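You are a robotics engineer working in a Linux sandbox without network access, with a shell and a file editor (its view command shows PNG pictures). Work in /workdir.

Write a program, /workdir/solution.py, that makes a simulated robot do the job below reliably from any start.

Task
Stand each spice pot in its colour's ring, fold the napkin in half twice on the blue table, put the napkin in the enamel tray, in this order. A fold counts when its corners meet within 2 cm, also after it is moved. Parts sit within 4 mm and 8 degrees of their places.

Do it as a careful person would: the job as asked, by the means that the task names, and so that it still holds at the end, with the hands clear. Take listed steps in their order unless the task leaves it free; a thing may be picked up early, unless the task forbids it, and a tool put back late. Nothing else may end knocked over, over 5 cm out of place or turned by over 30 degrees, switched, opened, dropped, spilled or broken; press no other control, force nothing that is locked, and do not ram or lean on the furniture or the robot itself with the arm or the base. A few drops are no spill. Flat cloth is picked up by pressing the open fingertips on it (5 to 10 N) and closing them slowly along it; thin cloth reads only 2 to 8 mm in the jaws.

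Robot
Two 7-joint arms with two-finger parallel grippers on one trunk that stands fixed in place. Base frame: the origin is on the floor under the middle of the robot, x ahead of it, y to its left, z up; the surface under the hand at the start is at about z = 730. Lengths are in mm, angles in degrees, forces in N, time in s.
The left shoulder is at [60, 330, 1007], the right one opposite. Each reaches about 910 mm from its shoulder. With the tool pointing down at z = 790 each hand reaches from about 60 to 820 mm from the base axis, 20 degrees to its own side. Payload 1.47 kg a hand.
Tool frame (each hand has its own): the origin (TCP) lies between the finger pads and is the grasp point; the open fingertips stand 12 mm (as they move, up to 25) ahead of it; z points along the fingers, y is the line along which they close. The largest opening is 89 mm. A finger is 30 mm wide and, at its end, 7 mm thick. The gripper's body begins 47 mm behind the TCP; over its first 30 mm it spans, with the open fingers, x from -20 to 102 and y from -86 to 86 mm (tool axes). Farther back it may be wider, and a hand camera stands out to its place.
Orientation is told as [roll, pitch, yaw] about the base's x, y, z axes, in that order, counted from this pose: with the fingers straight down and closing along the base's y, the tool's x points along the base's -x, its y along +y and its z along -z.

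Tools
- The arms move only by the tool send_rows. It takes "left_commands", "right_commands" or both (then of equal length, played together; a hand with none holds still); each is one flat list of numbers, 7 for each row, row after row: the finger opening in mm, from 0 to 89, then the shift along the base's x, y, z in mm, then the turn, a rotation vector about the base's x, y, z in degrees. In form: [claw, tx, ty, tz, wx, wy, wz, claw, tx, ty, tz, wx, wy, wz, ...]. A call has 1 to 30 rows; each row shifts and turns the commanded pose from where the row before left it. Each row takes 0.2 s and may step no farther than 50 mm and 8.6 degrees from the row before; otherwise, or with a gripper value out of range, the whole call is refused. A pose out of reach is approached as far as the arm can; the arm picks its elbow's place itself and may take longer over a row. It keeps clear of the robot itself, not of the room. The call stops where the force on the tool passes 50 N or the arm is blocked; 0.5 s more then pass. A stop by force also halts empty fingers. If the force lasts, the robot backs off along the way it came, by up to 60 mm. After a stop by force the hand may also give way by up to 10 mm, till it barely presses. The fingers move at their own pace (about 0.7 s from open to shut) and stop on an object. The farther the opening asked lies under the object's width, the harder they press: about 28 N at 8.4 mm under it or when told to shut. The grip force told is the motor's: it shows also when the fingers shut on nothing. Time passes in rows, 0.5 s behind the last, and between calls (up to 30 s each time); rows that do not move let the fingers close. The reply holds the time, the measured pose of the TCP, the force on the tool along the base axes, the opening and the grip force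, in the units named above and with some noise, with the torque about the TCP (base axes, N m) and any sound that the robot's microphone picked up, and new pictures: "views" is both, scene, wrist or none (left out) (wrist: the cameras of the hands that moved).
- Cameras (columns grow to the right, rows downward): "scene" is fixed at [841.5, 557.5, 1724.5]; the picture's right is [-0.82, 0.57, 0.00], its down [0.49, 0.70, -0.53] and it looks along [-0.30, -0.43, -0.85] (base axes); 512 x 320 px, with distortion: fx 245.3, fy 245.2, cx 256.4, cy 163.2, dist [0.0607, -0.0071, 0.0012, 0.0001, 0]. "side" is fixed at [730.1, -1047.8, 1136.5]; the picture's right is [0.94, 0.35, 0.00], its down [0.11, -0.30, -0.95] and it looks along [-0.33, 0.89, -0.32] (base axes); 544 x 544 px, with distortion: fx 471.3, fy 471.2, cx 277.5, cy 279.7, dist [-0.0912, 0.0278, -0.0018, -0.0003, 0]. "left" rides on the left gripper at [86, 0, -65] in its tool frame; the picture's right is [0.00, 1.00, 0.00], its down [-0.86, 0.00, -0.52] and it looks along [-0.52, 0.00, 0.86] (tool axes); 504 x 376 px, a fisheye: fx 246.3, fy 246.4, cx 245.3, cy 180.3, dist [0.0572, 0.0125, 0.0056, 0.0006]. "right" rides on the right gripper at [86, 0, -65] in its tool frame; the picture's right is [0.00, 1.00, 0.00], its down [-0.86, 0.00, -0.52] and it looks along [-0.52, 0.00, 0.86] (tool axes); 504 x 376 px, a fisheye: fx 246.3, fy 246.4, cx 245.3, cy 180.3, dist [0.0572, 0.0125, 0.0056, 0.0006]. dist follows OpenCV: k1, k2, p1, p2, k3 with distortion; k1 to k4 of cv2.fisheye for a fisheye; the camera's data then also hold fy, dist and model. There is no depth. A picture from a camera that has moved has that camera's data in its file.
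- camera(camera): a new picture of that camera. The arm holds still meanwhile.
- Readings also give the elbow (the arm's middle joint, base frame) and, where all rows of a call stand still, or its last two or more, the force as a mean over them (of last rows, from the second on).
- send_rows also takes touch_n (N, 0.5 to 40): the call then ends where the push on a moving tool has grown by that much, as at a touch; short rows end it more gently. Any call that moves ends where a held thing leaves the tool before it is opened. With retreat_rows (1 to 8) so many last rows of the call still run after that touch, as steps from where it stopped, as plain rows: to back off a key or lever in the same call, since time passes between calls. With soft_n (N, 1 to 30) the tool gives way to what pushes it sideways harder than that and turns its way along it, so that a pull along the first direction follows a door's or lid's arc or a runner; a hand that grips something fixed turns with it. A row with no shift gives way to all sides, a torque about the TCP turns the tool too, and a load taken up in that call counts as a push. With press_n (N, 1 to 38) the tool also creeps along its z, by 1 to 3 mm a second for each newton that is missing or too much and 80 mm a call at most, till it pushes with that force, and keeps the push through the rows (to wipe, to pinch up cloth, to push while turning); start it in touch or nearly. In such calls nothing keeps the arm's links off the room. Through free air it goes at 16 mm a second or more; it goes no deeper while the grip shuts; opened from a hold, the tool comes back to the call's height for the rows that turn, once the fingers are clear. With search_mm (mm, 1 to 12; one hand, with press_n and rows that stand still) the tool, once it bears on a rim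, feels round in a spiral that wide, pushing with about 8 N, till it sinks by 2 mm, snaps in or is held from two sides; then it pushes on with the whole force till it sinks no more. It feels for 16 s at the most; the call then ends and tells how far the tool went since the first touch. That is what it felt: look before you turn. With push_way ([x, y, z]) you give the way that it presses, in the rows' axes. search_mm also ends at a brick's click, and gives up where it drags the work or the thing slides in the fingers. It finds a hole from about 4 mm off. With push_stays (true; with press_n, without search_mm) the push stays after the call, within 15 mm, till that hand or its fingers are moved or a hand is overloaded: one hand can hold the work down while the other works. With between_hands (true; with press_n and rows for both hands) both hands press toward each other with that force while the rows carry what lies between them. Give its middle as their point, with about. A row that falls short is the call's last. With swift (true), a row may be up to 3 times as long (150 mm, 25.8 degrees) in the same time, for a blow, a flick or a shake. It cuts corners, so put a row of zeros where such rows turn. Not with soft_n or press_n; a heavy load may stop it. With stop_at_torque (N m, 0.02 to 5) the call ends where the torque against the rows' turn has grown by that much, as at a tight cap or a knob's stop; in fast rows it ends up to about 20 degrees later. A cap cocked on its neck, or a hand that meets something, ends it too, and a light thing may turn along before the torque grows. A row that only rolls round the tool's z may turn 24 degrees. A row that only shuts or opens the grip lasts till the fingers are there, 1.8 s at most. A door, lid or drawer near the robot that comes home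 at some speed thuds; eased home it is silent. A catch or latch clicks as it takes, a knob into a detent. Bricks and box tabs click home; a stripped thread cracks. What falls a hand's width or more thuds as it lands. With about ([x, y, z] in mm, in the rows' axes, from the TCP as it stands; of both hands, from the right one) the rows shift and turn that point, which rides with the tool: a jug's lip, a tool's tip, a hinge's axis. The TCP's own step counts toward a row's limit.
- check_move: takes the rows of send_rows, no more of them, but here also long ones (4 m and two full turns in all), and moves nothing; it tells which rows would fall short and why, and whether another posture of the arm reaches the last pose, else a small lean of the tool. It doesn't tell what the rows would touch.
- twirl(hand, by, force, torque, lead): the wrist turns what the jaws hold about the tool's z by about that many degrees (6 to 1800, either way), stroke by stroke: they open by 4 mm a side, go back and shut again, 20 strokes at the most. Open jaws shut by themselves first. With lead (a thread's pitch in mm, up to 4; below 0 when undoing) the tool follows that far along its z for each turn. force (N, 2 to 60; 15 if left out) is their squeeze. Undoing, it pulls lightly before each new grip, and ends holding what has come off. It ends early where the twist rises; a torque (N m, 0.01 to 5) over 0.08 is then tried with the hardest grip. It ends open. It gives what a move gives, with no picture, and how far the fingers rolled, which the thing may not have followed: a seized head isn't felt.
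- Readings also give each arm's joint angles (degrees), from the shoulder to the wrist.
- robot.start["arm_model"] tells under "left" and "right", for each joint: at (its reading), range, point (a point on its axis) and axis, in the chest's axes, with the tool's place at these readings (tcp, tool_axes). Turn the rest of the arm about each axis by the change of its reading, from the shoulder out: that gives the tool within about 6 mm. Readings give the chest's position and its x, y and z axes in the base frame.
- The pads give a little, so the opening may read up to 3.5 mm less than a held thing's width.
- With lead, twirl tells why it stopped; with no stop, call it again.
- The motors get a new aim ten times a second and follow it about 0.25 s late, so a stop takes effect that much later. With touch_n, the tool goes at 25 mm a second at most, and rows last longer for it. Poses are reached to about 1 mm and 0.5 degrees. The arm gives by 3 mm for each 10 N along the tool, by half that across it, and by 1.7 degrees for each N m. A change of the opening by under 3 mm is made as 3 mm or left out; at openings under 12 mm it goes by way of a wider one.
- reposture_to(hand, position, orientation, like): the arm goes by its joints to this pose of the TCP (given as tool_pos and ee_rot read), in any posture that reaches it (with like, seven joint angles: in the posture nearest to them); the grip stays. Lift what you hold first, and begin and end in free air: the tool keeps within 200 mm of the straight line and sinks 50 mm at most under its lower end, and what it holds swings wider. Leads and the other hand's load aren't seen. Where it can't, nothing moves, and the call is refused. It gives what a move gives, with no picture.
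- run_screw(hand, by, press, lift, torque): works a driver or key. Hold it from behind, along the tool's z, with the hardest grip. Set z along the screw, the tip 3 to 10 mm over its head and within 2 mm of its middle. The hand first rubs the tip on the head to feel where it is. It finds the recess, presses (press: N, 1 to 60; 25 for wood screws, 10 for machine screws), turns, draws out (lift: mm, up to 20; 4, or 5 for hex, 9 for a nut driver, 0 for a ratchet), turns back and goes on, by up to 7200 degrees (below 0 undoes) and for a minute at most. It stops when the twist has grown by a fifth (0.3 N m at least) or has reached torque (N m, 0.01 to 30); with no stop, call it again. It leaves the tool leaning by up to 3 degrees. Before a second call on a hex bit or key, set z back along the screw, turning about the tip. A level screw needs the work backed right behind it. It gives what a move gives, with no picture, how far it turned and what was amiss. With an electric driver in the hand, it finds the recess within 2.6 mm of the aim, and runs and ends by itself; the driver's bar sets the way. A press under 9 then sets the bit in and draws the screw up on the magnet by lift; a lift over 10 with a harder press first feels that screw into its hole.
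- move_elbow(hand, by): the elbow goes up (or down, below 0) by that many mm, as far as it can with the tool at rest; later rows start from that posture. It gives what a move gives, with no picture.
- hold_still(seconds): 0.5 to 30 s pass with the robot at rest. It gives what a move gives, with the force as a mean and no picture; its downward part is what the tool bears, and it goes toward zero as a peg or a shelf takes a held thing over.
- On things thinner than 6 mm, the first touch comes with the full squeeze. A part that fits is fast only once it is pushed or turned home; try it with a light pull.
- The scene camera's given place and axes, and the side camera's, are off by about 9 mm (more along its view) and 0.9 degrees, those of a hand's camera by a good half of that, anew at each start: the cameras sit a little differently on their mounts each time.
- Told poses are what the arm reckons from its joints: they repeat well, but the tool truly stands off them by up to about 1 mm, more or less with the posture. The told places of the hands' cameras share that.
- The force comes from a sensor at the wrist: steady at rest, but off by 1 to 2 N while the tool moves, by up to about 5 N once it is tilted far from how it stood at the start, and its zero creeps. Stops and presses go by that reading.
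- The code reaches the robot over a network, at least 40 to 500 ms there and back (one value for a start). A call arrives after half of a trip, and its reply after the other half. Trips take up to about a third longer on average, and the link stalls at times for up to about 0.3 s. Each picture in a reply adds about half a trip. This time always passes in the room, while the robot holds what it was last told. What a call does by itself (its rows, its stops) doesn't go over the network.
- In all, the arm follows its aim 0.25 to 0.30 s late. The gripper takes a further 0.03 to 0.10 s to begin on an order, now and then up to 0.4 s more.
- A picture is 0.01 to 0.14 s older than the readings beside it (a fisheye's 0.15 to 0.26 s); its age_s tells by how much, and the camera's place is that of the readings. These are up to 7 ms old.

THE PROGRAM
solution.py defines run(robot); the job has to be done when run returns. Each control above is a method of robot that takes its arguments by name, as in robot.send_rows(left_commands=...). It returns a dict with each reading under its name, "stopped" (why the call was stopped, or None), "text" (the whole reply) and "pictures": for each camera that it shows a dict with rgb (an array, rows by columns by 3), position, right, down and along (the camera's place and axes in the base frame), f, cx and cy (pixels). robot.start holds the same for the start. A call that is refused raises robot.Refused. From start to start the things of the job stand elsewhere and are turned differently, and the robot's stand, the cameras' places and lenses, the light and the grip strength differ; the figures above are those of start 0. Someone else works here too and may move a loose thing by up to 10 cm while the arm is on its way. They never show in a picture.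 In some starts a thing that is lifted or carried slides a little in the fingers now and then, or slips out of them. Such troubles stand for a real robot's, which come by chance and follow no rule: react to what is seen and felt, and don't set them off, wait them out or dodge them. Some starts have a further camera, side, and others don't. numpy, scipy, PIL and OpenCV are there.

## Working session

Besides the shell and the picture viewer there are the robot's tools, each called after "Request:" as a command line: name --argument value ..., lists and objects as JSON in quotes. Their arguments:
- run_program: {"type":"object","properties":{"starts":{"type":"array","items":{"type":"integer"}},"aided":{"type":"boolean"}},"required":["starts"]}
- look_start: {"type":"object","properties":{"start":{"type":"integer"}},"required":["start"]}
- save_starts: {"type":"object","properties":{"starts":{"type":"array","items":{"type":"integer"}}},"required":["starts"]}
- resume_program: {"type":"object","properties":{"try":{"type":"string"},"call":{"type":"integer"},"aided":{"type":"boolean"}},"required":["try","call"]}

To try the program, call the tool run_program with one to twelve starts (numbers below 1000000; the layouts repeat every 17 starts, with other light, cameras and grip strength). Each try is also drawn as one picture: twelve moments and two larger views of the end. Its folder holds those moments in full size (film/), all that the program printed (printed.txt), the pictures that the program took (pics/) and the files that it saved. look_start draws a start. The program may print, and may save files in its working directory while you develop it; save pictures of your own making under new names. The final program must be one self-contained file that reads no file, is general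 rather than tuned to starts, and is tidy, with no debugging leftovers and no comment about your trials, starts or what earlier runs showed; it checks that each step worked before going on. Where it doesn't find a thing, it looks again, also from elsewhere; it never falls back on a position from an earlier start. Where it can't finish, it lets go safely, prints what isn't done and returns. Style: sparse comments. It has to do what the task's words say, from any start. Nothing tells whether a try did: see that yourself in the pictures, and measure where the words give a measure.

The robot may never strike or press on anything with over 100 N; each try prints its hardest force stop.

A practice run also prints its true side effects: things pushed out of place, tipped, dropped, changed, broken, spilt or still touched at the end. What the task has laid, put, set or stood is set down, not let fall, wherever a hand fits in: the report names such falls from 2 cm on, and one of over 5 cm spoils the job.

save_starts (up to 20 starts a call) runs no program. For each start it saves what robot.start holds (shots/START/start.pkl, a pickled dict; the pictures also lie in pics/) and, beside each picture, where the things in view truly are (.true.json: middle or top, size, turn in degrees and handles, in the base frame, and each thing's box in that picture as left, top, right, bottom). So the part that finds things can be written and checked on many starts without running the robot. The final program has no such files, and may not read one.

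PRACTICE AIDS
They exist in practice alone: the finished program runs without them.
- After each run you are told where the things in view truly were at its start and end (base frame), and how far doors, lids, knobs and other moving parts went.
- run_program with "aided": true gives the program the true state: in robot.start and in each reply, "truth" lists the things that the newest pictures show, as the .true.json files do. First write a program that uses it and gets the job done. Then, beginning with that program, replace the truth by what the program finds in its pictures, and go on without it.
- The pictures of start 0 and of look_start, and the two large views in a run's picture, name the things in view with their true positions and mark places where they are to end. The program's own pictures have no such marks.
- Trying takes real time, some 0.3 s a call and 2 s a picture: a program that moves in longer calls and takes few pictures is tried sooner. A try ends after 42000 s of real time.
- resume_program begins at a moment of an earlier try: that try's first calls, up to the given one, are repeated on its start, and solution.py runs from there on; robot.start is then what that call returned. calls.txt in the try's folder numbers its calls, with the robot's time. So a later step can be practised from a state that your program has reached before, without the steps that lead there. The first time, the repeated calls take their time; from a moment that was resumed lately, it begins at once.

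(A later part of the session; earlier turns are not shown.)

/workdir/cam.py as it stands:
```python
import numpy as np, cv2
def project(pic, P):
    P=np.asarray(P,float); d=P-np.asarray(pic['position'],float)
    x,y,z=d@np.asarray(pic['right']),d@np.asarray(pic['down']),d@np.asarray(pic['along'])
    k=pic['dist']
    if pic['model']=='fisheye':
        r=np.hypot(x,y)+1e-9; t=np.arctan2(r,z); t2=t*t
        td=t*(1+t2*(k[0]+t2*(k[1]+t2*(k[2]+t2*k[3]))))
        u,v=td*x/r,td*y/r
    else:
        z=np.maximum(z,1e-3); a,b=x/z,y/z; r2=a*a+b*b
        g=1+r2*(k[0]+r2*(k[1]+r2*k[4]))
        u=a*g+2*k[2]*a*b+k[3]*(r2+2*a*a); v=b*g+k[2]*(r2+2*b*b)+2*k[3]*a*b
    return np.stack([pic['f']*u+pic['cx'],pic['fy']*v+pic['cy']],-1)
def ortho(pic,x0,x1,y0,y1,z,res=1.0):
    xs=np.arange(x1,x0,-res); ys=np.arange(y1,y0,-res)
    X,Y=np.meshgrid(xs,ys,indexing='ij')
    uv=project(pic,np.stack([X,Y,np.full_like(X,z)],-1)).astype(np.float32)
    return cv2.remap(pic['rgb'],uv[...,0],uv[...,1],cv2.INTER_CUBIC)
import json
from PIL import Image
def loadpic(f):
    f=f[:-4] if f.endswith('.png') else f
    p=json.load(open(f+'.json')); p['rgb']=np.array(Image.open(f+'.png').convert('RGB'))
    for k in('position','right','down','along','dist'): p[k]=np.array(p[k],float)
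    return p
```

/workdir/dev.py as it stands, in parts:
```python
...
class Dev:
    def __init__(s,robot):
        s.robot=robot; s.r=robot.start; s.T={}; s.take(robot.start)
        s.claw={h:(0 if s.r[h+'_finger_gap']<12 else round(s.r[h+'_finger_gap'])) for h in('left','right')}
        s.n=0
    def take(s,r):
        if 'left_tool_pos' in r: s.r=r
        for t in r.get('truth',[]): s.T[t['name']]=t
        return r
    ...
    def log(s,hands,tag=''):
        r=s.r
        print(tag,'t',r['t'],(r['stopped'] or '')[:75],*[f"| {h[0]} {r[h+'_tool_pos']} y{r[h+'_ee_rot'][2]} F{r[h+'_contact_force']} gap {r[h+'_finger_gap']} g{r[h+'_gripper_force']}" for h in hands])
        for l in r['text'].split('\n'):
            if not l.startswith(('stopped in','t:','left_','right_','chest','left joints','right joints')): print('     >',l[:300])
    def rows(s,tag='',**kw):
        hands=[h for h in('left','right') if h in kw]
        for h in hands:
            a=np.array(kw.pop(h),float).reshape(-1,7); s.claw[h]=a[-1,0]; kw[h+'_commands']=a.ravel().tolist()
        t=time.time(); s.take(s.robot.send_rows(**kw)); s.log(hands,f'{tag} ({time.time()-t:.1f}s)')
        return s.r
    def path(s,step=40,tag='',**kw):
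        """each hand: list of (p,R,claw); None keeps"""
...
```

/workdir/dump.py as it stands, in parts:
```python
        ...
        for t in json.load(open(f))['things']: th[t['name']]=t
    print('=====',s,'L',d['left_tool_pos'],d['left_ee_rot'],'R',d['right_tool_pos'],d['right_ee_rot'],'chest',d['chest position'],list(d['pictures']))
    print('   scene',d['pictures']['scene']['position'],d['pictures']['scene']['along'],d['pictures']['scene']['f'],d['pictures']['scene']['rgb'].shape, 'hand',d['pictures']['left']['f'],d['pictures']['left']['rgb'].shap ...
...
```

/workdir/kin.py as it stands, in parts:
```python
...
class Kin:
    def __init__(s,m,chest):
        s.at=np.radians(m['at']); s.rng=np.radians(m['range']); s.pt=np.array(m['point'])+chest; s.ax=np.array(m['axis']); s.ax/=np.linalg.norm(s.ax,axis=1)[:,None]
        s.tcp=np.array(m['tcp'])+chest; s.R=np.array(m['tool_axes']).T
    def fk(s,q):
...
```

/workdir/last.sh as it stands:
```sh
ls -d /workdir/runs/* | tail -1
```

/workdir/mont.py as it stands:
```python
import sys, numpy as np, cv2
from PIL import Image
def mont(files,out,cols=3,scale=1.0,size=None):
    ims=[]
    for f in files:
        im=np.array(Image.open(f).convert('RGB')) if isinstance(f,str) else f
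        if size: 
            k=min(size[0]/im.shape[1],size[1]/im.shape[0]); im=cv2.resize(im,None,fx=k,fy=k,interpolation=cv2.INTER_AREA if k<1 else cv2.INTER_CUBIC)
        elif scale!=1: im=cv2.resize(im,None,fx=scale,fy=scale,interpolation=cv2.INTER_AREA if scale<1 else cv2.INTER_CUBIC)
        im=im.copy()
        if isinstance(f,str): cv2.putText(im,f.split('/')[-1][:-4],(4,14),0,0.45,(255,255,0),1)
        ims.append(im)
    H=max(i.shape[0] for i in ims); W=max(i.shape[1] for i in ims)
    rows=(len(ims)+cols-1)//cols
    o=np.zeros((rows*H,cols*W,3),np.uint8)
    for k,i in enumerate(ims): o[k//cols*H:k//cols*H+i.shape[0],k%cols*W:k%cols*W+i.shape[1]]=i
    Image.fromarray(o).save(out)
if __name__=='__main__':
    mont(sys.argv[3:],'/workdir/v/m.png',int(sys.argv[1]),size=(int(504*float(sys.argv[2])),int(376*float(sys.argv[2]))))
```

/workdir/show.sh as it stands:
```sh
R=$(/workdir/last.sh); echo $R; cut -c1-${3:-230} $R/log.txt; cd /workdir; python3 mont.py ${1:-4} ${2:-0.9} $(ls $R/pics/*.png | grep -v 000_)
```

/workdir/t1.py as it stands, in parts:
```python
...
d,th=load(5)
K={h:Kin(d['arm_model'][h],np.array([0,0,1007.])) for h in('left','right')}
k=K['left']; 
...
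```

```bash
cd /workdir && cat > m1_motion.py <<'E'
import numpy as np
import cv2
from scipy import ndimage as ndi
from scipy.optimize import least_squares, linear_sum_assignment
from scipy.spatial.transform import Rotation

HANDS = ("left", "right")
SIDE = {"left": 1, "right": -1}
DOWN = np.diag([-1.0, 1.0, -1.0])
UP = np.array([0.0, 0.0, 1.0])
OPEN = 88


class Trouble(Exception):
    pass


def norm(v):
    return float(np.linalg.norm(v))


def unit(v):
    return np.asarray(v, float) / (norm(v) + 1e-9)


def heading(v):
    return float(np.degrees(np.arctan2(v[1], v[0])))


def way(angle):
    return np.array([np.cos(np.radians(angle)), np.sin(np.radians(angle))])


def across(v):
    return np.array([-v[1], v[0]])


def wrap(angle, period=360):
    return (angle + period / 2) % period - period / 2


def at(xy, z):
    return np.array([xy[0], xy[1], z], float)


def turn(vector):
    return Rotation.from_rotvec(vector, degrees=True).as_matrix()


def facing(angle, lean=0.0, toward=None):
    """Tool pointing down, its camera on the side `angle`, its fingertips leaning out `toward`."""
    toward = angle if toward is None else toward
    return turn(-lean * at(across(way(toward)), 0)) @ turn((angle + 180) * UP) @ DOWN


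def reach_of_tips(opening):
    return float(np.interp(opening, [0, 20, 40, 60, 75, 89], [25, 26, 24.8, 21.7, 17.6, 12.5]))


class Arm:
    def __init__(self, model, start):
        axes, chest = np.array(start["chest axes"], float), np.array(start["chest position"], float)
        self.zero, self.range = np.array(model["at"], float), np.array(model["range"], float)
        self.points = np.array(model["point"]) @ axes + chest
        self.axes = np.array([unit(a) for a in np.array(model["axis"]) @ axes])
        self.tcp = np.array(model["tcp"]) @ axes + chest
        self.tool = (np.array(model["tool_axes"]) @ axes).T
        self.shoulder = self.points[1]

    def forward(self, q):
        R, t, points, axes = np.eye(3), np.zeros(3), [], []
        for point, axis, angle in zip(self.points, self.axes, q - self.zero):
            points.append(R @ point + t)
            axes.append(R @ axis)
            Q = cv2.Rodrigues(axes[-1] * np.radians(angle))[0]
            R, t = Q @ R, Q @ (t - points[-1]) + points[-1]
        return R @ self.tcp + t, R @ self.tool, np.array(points), np.array(axes)

    def posture(self, p, R):
        """Joint angles with the elbow up for this pose, or None."""
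        q = np.array([heading(p - self.shoulder) * np.sign(self.axes[0, 2]), 10, 0, 100, 0, 70, 0.0])
        _, now, _, axes = self.forward(q)
        q[6] = Rotation.from_matrix(R @ now.T).as_rotvec(degrees=True) @ axes[6]
        freedom = np.array([1, 1, 0.02, 1, 1, 1, 1])
        for _ in range(40):
            x, now, points, axes = self.forward(q)
            error = np.r_[p - x, 200 * Rotation.from_matrix(R @ now.T).as_rotvec()]
            if norm(error) < 1:
                q[6] = wrap(q[6])
                return q
            J = np.vstack([np.cross(axes, x - points).T, 200 * axes.T])
            dq = np.degrees(freedom * (J.T @ np.linalg.solve(J * freedom @ J.T + 200 * np.eye(6), error)))
            q += dq * min(1, 20 / np.abs(dq).max())
            q[:6] = np.clip(q[:6], self.range[:6, 0] + 3, self.range[:6, 1] - 3)
            q[3] = max(q[3], 28)
        return None

    def reaches(self, p, R, wrist=165):
        q = self.posture(p, R)
        return q is not None and abs(q[6]) < wrist


class Rig:
    def __init__(self, robot):
        self.robot, self.state = robot, robot.start
        self.arm = {h: Arm(robot.start["arm_model"][h], robot.start) for h in HANDS}
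        self.claw = {h: OPEN if self.gap(h) > 80 else self.gap(h) * (self.gap(h) > 15) for h in HANDS}

    def place(self, hand):
        return np.array(self.state[hand + "_tool_pos"], float)

    def axes(self, hand):
        return Rotation.from_euler("xyz", self.state[hand + "_ee_rot"], degrees=True).as_matrix() @ DOWN

    def gap(self, hand):
        return self.state[hand + "_finger_gap"]

    def force(self, hand):
        return np.array(self.state[hand + "_contact_force"], float)

    def joints(self, hand):
        return np.array(self.state[hand + "_joint angles"], float)

    def rows(self, rows, **options):
        """Plays rows; tells whether they all ran."""
        for hand, table in rows.items():
            table = np.array(table, float).reshape(-1, 7)
            self.claw[hand] = table[-1, 0]
            options[hand + "_commands"] = table.ravel().tolist()
        self.state = self.robot.send_rows(**options)
        return not self.state["stopped"] and "out of reach" not in self.state["text"]

    def move(self, paths, step=45, **options):
        """Each hand runs through its list of (place, axes, opening); what is left out stays."""
        now = {h: (self.place(h), self.axes(h), self.claw[h]) for h in paths}
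        rows = {h: [] for h in paths}
        for goals in zip(*paths.values()):
            legs = {}
            for hand, goal in zip(paths, goals):
                goal = [a if b is None else b for a, b in zip(now[hand], [*goal, None, None])]
                spin = Rotation.from_matrix(goal[1] @ now[hand][1].T).as_rotvec(degrees=True)
                legs[hand] = np.r_[np.asarray(goal[0], float) - now[hand][0], spin]
                now[hand] = goal
            n = int(np.ceil(max(max(norm(d[:3]) / step, norm(d[3:]) / 8, 1) for d in legs.values())))
            for hand, leg in legs.items():
                rows[hand] += [[now[hand][2], *(leg / n)]] * n
        count = len(next(iter(rows.values())))
        return all(self.rows({h: r[k:k + 30] for h, r in rows.items()}, **options) for k in range(0, count, 30))

    def go(self, hand, place=None, axes=None, opening=None, **options):
        return self.move({hand: [(place, axes, opening)]}, **options)

    def grip(self, hands, opening, **options):
        return self.rows({h: [[opening, 0, 0, 0, 0, 0, 0]] * 2 for h in hands}, **options)

    def swing(self, hand, place, axes):
        """Through free air to a pose, with the elbow up and the wrist unwound."""
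        place = np.asarray(place, float)
        q = self.arm[hand].posture(place, axes)
        if q is None:
            return False
        q[6] = np.clip(q[6], -172, 172)
        rot = Rotation.from_matrix(axes @ DOWN).as_euler("xyz", degrees=True)
        try:
            self.state = self.robot.reposture_to(
                hand=hand, position=place.tolist(), orientation=rot.tolist(), like=q.tolist())
        except self.robot.Refused:
            return False
        return not self.state["stopped"] and norm(self.place(hand) - place) < 8
E
cat > dv.py <<'E'
import sys,time,glob,numpy as np
src=''.join(open(f).read()+'\n\n' for f in sorted(glob.glob('/workdir/m[0-9]_*.py')))
exec(compile(src,'lib','exec'))
np.set_printoptions(precision=1,suppress=True,linewidth=200)
class Spy:
    """logs every call"""
    def __init__(s,robot,path='log.txt'):
        s.r=robot; s.start=robot.start; s.Refused=robot.Refused; s.T={}; s.take(robot.start); sys.stdout=open(path,'w',buffering=1); s.n=0
    def take(s,r):
        for t in r.get('truth',[]): s.T[t['name']]=t
    def __getattr__(s,name):
        f=getattr(s.r,name)
        def call(**kw):
            t=time.time(); s.n+=1
            try: r=f(**kw)
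            except s.Refused as e: print(s.n,name,'REFUSED',str(e)[:200]); raise
            s.take(r)
            if 'left_tool_pos' in r:
                hs=[h for h in('left','right') if h+'_commands' in kw or kw.get('hand')==h]
                o=' '.join(f'{k}={v}' for k,v in kw.items() if k in('press_n','touch_n','search_mm'))
                print(s.n,name[:4],o,f"{time.time()-t:.0f}s t{r['t']:.0f}",(r['stopped'] or '')[:60],*[f"|{h[0]} {np.round(r[h+'_tool_pos']).astype(int)} y{r[h+'_ee_rot'][2]:.0f} F{np.round(r[h+'_contact_force']).astype(int)} gap{r[h+'_finger_gap']} g{r[h+'_gripper_force']:.0f}"+(f" q{np.round(r[h+'_joint angles']).astype(int)}" if name!='send_rows' else '') for h in hs])
                for l in r['text'].split('\n'):
                    if not l.startswith(('stopped in','t:','left_','right_','chest','left joints','right joints')): print('     >',l[:200])
            return r
        return call
    def nap(s,tag=''):
        t=s.T['napkin']; C=np.array(t['own_corners']); D=np.linalg.norm(C[:,None]-C,axis=2)
        print('   NAP',tag,C.astype(int).tolist(),t['lies_open'],t['top_z'],'d01,12,23,30,02,13',[int(D[a,b]) for a,b in((0,1),(1,2),(2,3),(3,0),(0,2),(1,3))]); return C
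def both(g,c,zs,w,phi=90,claw=None,**kw):
    """zs: list of (offset along normal, z)"""
    u=way(phi); n=-across(u)
    return g.move({h:[(at(np.array(c)+n*x+SIDE[h]*w*u,z),facing(phi+(0 if h=='left' else 180)),claw) for x,z in zs] for h in HANDS},**kw)
def half(g): return norm(g.place('left')-g.place('right'))/2
def stretch(g,n=25,f=1.5):
    u=unit(g.place('left')-g.place('right'))*4
    g.rows({h:[[0,*(SIDE[h]*u),0,0,0]]*n for h in HANDS},touch_n=f); print('   span',2*half(g)); return half(g)-2
def pinch(g,G,c=36,z=731,force=7,rate=6.,above=50,last=12,look=False):
    """G: hand -> (centre, camera angle, drift)"""
    g.move({h:[(at(p,z+reach_of_tips(c)+d),facing(a),c) for d in(above,3)] for h,(p,a,u) in G.items()})
    g.rows({h:[[c,0,0,0,0,0,0]]*3 for h in G},press_n=force)
    ks=list(np.arange(c-rate,last-1,-rate))
    g.rows({h:[[k,u[0]*rate/2,u[1]*rate/2,reach_of_tips(k)-reach_of_tips(k+rate),0,0,0] for k in ks] for h,(p,a,u) in G.items()},press_n=force)
    g.grip(G,0,**({'views':'wrist'} if look else {}))
E
cat > solution.py <<'E'
import sys; sys.path.insert(0,'/workdir')
from dv import *
def run(robot):
    S=Spy(robot); g=Rig(S); C=S.nap()[:,:2]; c=C.mean(0)
    g.swing('right',[380,-380,1000],facing(-90))
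    u=unit(c-C[1]); a=heading(u)-90
    g.swing('left',at(C[1],930),facing(a))
    pinch(g,{'left':(C[1]+u*34,a,u*0)},c=42,z=735,look=True); S.nap()
    p=g.place('left')
    g.move({'left':[(p+[0,0,60],),([560,280,1120],),([420,150,1200],)]}); S.nap()
    g.swing('right',[380,-250,1000],facing(90,50)); robot.camera(camera='right')
E
```

```text
(no output)
```

Request:
run_program --starts '[5]' --aided true

```text
start 5: the program ran to its end; ended at 38 s after 9 calls; force stops 0; side effects: none; picture: runs/023_start5/film.png
truly, at the start (base frame, mm): spice stand middle [548.0, -306.0, 743.0], turned -89.0 degrees; salt pot middle [447.0, -472.0, 758.0], turned 93.0 degrees; pepper pot middle [526.0, -462.0, 758.0], turned -37.0 degrees; chilli pot middle [431.0, -278.0, 758.0], turned -115.0 degrees; turmeric pot middle [618.0, -467.0, 758.0], turned 65.0 degrees; coriander pot middle [743.0, -465.0, 758.0], turned -32.0 degrees; cumin pot middle [463.0, -546.0, 758.0], turned -77.0 degrees; ginger pot middle [567.0, -519.0, 758.0], turned -179.0 degrees; cloves pot middle [350.0, -302.0, 758.0], turned 116.0 degrees; napkin middle [679.0, 411.0, 749.0], its own corners [[565.0, 458.0, 735.0], [634.0, 261.0, 735.0], [787.0, 335.0, 735.0], [718.0, 545.0, 735.0]], 39% lying open; blue table top [640.0, 45.0, 730.0], turned -90.0 degrees; linen tray top [681.0, 411.0, 734.0], turned -64.0 degrees; folded teal t-shirt middle [778.0, -262.0, 761.0], turned -89.0 degrees; folded teal t-shirt middle [789.0, -269.0, 740.0], turned -91.0 degrees
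truly, at the end (base frame, mm): spice stand middle [548.0, -306.0, 743.0], turned -89.0 degrees; salt pot middle [447.0, -472.0, 758.0], turned 93.0 degrees; pepper pot middle [526.0, -462.0, 758.0], turned -37.0 degrees; chilli pot middle [431.0, -278.0, 758.0], turned -115.0 degrees; turmeric pot middle [618.0, -467.0, 758.0], turned 65.0 degrees; coriander pot middle [743.0, -465.0, 758.0], turned -32.0 degrees; cumin pot middle [463.0, -546.0, 758.0], turned -77.0 degrees; ginger pot middle [567.0, -519.0, 758.0], turned -179.0 degrees; cloves pot middle [350.0, -302.0, 758.0], turned 116.0 degrees; napkin middle [688.0, 438.0, 749.0], its own corners [[569.0, 489.0, 735.0], [641.0, 285.0, 735.0], [800.0, 363.0, 735.0], [732.0, 574.0, 735.0]], 42% lying open; blue table top [640.0, 45.0, 730.0], turned -90.0 degrees; linen tray top [690.0, 437.0, 734.0], turned -64.0 degrees
```

```bash
cd /workdir && ./show.sh 3 1.2
```

```text
/workdir/runs/023_start5
   NAP  [[565, 458, 735], [634, 261, 735], [787, 335, 735], [718, 545, 735]] 0.39 786.0 d01,12,23,30,02,13 [208, 169, 221, 176, 253, 296]
1 repo  3s t6  |r [ 380 -380 1000] y90 F[0 0 0] gap88.9 g0 q[ -9 -30   0 139   0  71  81]
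2 repo  2s t9  |l [634 262 930] y163 F[0 0 0] gap88.9 g0 q[  7  23   0  93   0  64 -10]
3 send  2s t10  |l [647 286 773] y163 F[-1 -5 14] gap44.4 g4
4 send press_n=7 3s t12  |l [645 290 766] y163 F[-1 -3  5] gap44.9 g3
5 send press_n=7 13s t24  |l [644 292 764] y163 F[-1 -1  5] gap24.9 g21
6 send  5s t29  |l [644 292 764] y163 F[-1 -1  4] gap24.9 g21
   NAP  [[569, 489, 735], [641, 285, 735], [800, 363, 735], [732, 574, 735]] 0.42 785.0 d01,12,23,30,02,13 [216, 177, 221, 183, 263, 302]
7 send  3s t33  |l [ 419  150 1197] y163 F[0 0 0] gap24.9 g21
   NAP  [[569, 489, 735], [641, 285, 735], [800, 363, 735], [732, 574, 735]] 0.42 785.0 d01,12,23,30,02,13 [216, 177, 221, 183, 263, 302]
8 repo  3s t38  |r [ 380 -250 1000] y-90 F[0 1 0] gap88.9 g0 q[ -18  -23    0  143   48   83 -124]
```

View /workdir/v/m.png

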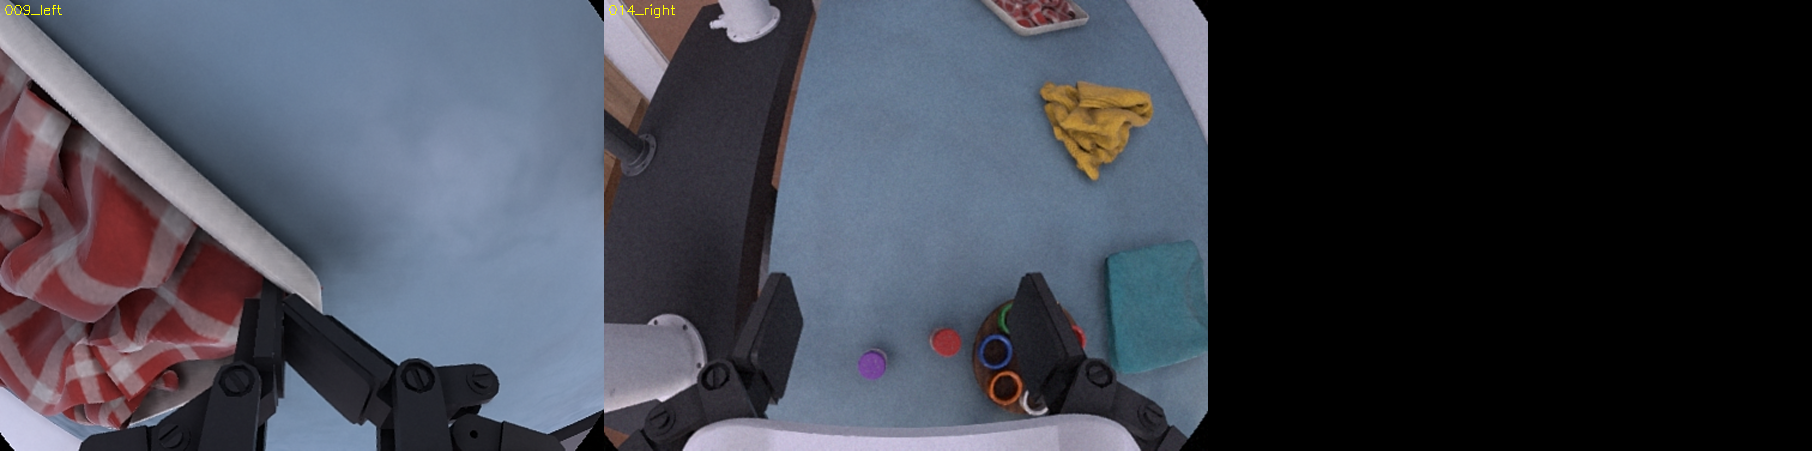

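```bash
cd /workdir && python3 - <<'E'
from cam import *; from mont import mont
ims=[]
for f in ('005','007'):
    im=ortho(loadpic(f'runs/022_start13/pics/{f}_left.png'),521-150,521+150,295-150,295+150,738,0.33)
    im=np.clip(im*1.4,0,255).astype(np.uint8)
    for x,y in [[436, 386], [416, 179], [586, 182], [610, 402]]: cv2.circle(im,(int((445-y)/.33),int((671-x)/.33)),6,(0,255,0),2)
    ims.append(im)
mont(ims,'v/m.png',2)
E
```

```text
(no output)
```

View /workdir/v/m.png

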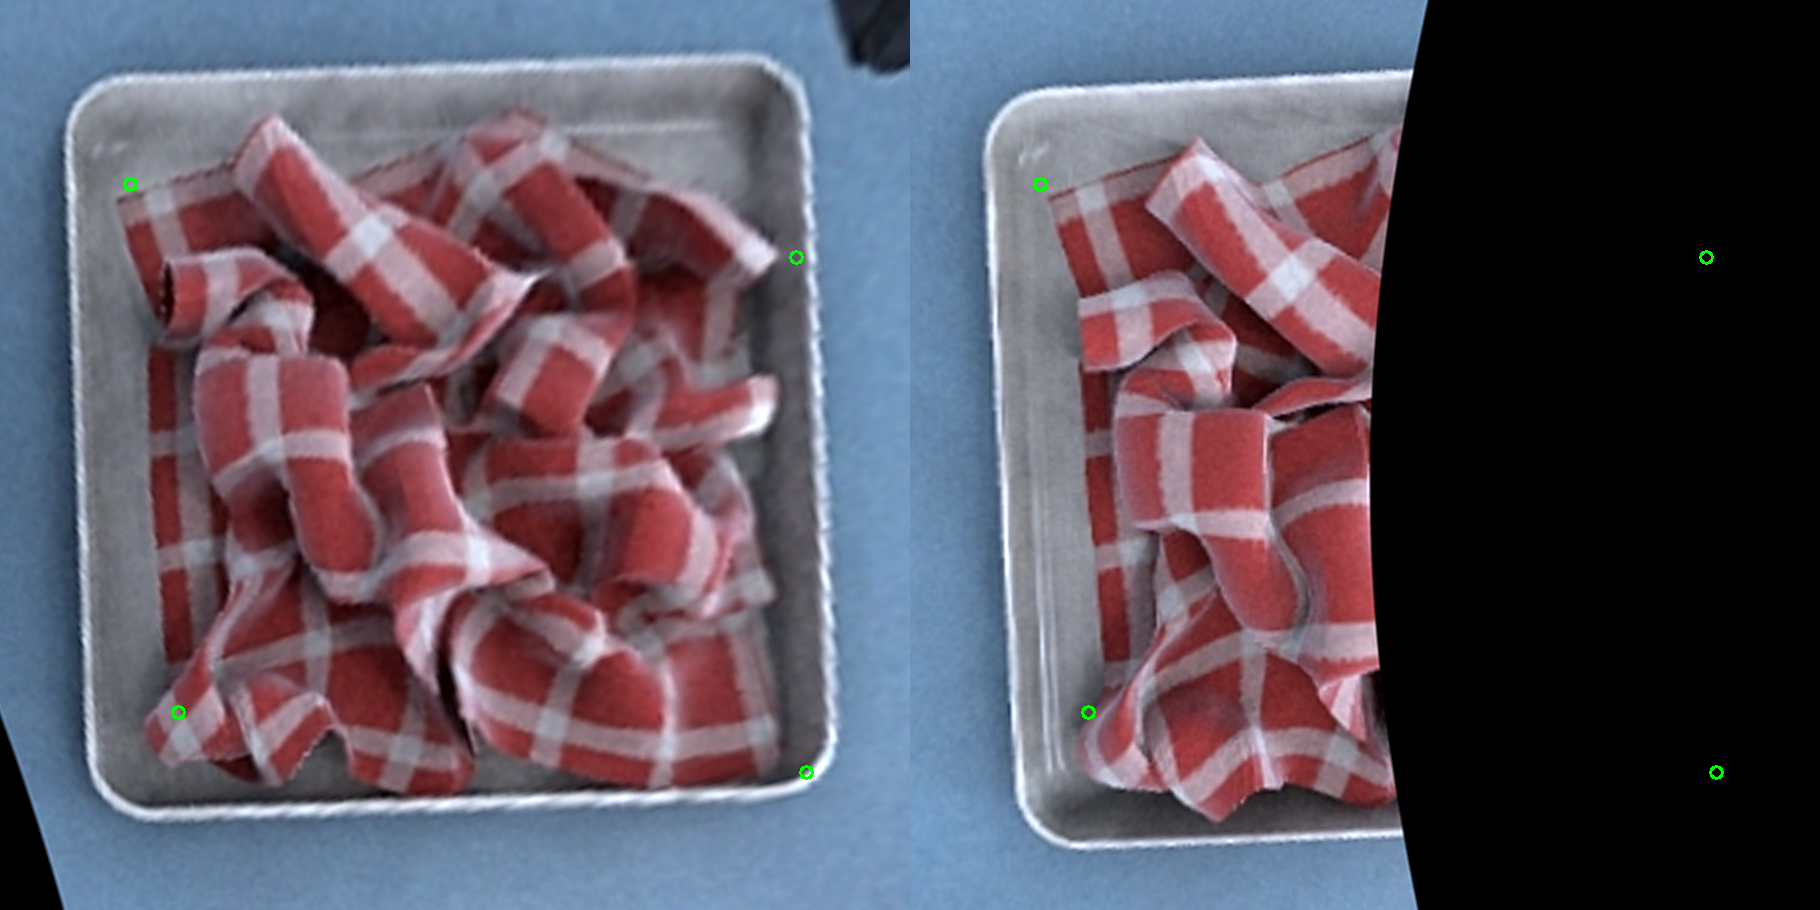

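```bash
cd /workdir && cat >> dv.py <<'E'
def look(g,h,c,a=0,z=1040):
    g.swing(h,at(np.array(c)-way(a)*150,z),facing(a)); r=g.robot.camera(camera=h); return r['pictures'][h]
def let_go(g,U,c=40,lift=60):
    """U: hand -> outward direction"""
    g.rows({h:[[k,*(np.array(u)*c/6),0,0,0,0] for k in(c/3,2*c/3,c)]+[[c,*(np.array(u)*6),3,0,0,0]]*4+[[c,0,0,lift/2,0,0,0]]*2 for h,u in U.items()})
E
cat > solution.py <<'E'
import sys; sys.path.insert(0,'/workdir')
from dv import *
def run(robot):
    S=Spy(robot); g=Rig(S); C=S.nap()[:,:2]; t=S.T['linen tray']; c=np.array(t['top'][:2]); a=t['yaw']; u=way(a); v=across(u)
    g.swing('right',[380,-380,1000],facing(-90))
    p=c+90*u-80*v
    g.swing('left',at(p,930),facing(a))
    pinch(g,{'left':(p,a,v*0)},c=36,z=735,look=True); S.nap()
    p=g.place('left')
    g.move({'left':[(p+[0,0,60],),([560,280,1120],facing(-30)),([400,400,1200],facing(0))]}); S.nap()
    g.move({'left':[([400,330,1160],),([400,-90,775],),([400,-110,760],)]}); S.nap()
    let_go(g,{'left':[0,-1]})
    g.go('left',[330,100,1000],views='wrist'); S.nap()
E
```

```text
(no output)
```

Request:
run_program --starts '[5]' --aided true

```text
start 5: the program ran to its end; ended at 32 s after 10 calls; force stops 0; side effects: none; picture: runs/024_start5/film.png
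truly, at the start (base frame, mm): spice stand middle [548.0, -306.0, 743.0], turned -89.0 degrees; salt pot middle [447.0, -472.0, 758.0], turned 93.0 degrees; pepper pot middle [526.0, -462.0, 758.0], turned -37.0 degrees; chilli pot middle [431.0, -278.0, 758.0], turned -115.0 degrees; turmeric pot middle [618.0, -467.0, 758.0], turned 65.0 degrees; coriander pot middle [743.0, -465.0, 758.0], turned -32.0 degrees; cumin pot middle [463.0, -546.0, 758.0], turned -77.0 degrees; ginger pot middle [567.0, -519.0, 758.0], turned -179.0 degrees; cloves pot middle [350.0, -302.0, 758.0], turned 116.0 degrees; napkin middle [679.0, 411.0, 749.0], its own corners [[565.0, 458.0, 735.0], [634.0, 261.0, 735.0], [787.0, 335.0, 735.0], [718.0, 545.0, 735.0]], 39% lying open; blue table top [640.0, 45.0, 730.0], turned -90.0 degrees; linen tray top [681.0, 411.0, 734.0], turned -64.0 degrees; folded teal t-shirt middle [778.0, -262.0, 761.0], turned -89.0 degrees; folded teal t-shirt middle [789.0, -269.0, 740.0], turned -91.0 degrees
truly, at the end (base frame, mm): spice stand middle [548.0, -306.0, 743.0], turned -89.0 degrees; salt pot middle [447.0, -472.0, 758.0], turned 93.0 degrees; pepper pot middle [526.0, -462.0, 758.0], turned -37.0 degrees; chilli pot middle [431.0, -278.0, 758.0], turned -115.0 degrees; turmeric pot middle [618.0, -467.0, 758.0], turned 65.0 degrees; coriander pot middle [743.0, -465.0, 758.0], turned -32.0 degrees; cumin pot middle [463.0, -546.0, 758.0], turned -77.0 degrees; ginger pot middle [567.0, -519.0, 758.0], turned -179.0 degrees; cloves pot middle [350.0, -302.0, 758.0], turned 116.0 degrees; napkin middle [377.0, 70.0, 741.0], its own corners [[414.0, 88.0, 731.0], [383.0, -142.0, 731.0], [368.0, 146.0, 731.0], [361.0, 285.0, 731.0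]], 49% lying open; blue table top [640.0, 45.0, 730.0], turned -90.0 degrees; linen tray top [681.0, 411.0, 734.0], turned -64.0 degrees; inner sleeve middle [470.0, -665.0, 767.0], turned 0.0 degrees; outer sleeve middle [580.0, -695.0, 764.0], turned 0.0 degrees
```

```bash
cd /workdir && ./show.sh 3 1.2
```

```text
/workdir/runs/024_start5
   NAP  [[565, 458, 735], [634, 261, 735], [787, 335, 735], [718, 545, 735]] 0.39 786.0 d01,12,23,30,02,13 [208, 169, 221, 176, 253, 296]
1 repo  4s t6  |r [ 380 -380 1000] y90 F[0 0 0] gap88.9 g0 q[ -9 -30   0 139   0  71  81]
2 repo  2s t8  |l [649 296 930] y116 F[0 0 0] gap88.9 g0 q[  3  25   1  90   0  65 -60]
3 send  2s t10  |l [649 295 763] y116 F[0 0 0] gap36.1 g0
4 send press_n=7 3s t11  |l [650 294 761] y116 F[-1  0  6] gap36.1 g0
5 send press_n=7 10s t13  |l [651 295 762] y116 F[1 0 7] gap11.7 g1
6 send  26s t19  |l [651 295 761] y116 F[0 0 7] gap2.0 g9
   NAP  [[565, 458, 735], [633, 271, 735], [788, 336, 735], [718, 545, 735]] 0.4 787.0 d01,12,23,30,02,13 [198, 168, 220, 176, 254, 286]
7 send  15s t23  |l [ 397  400 1195] y180 F[0 0 0] gap2.0 g9
   NAP  [[471, 364, 920], [405, 375, 1149], [394, 373, 885], [350, 427, 772]] 0.14 1183.0 d01,12,23,30,02,13 [238, 264, 132, 201, 85, 384]
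8 send  15s t27  |l [ 400 -110  760] y180 F[0 0 0] gap2.0 g9
   NAP  [[414, 90, 731], [400, -127, 730], [368, 149, 731], [359, 287, 731]] 0.48 771.0 d01,12,23,30,02,13 [217, 277, 138, 204, 74, 416]
9 send  6s t30  |l [ 400 -154  832] y180 F[0 0 0] gap39.6 g0
10 send  2s t32  |l [ 329  101 1000] y180 F[0 0 0] gap39.6 g0
   NAP  [[414, 88, 731], [383, -142, 731], [368, 146, 731], [361, 285, 731]] 0.49 771.0 d01,12,23,30,02,13 [232, 288, 139, 204, 74, 427]
```

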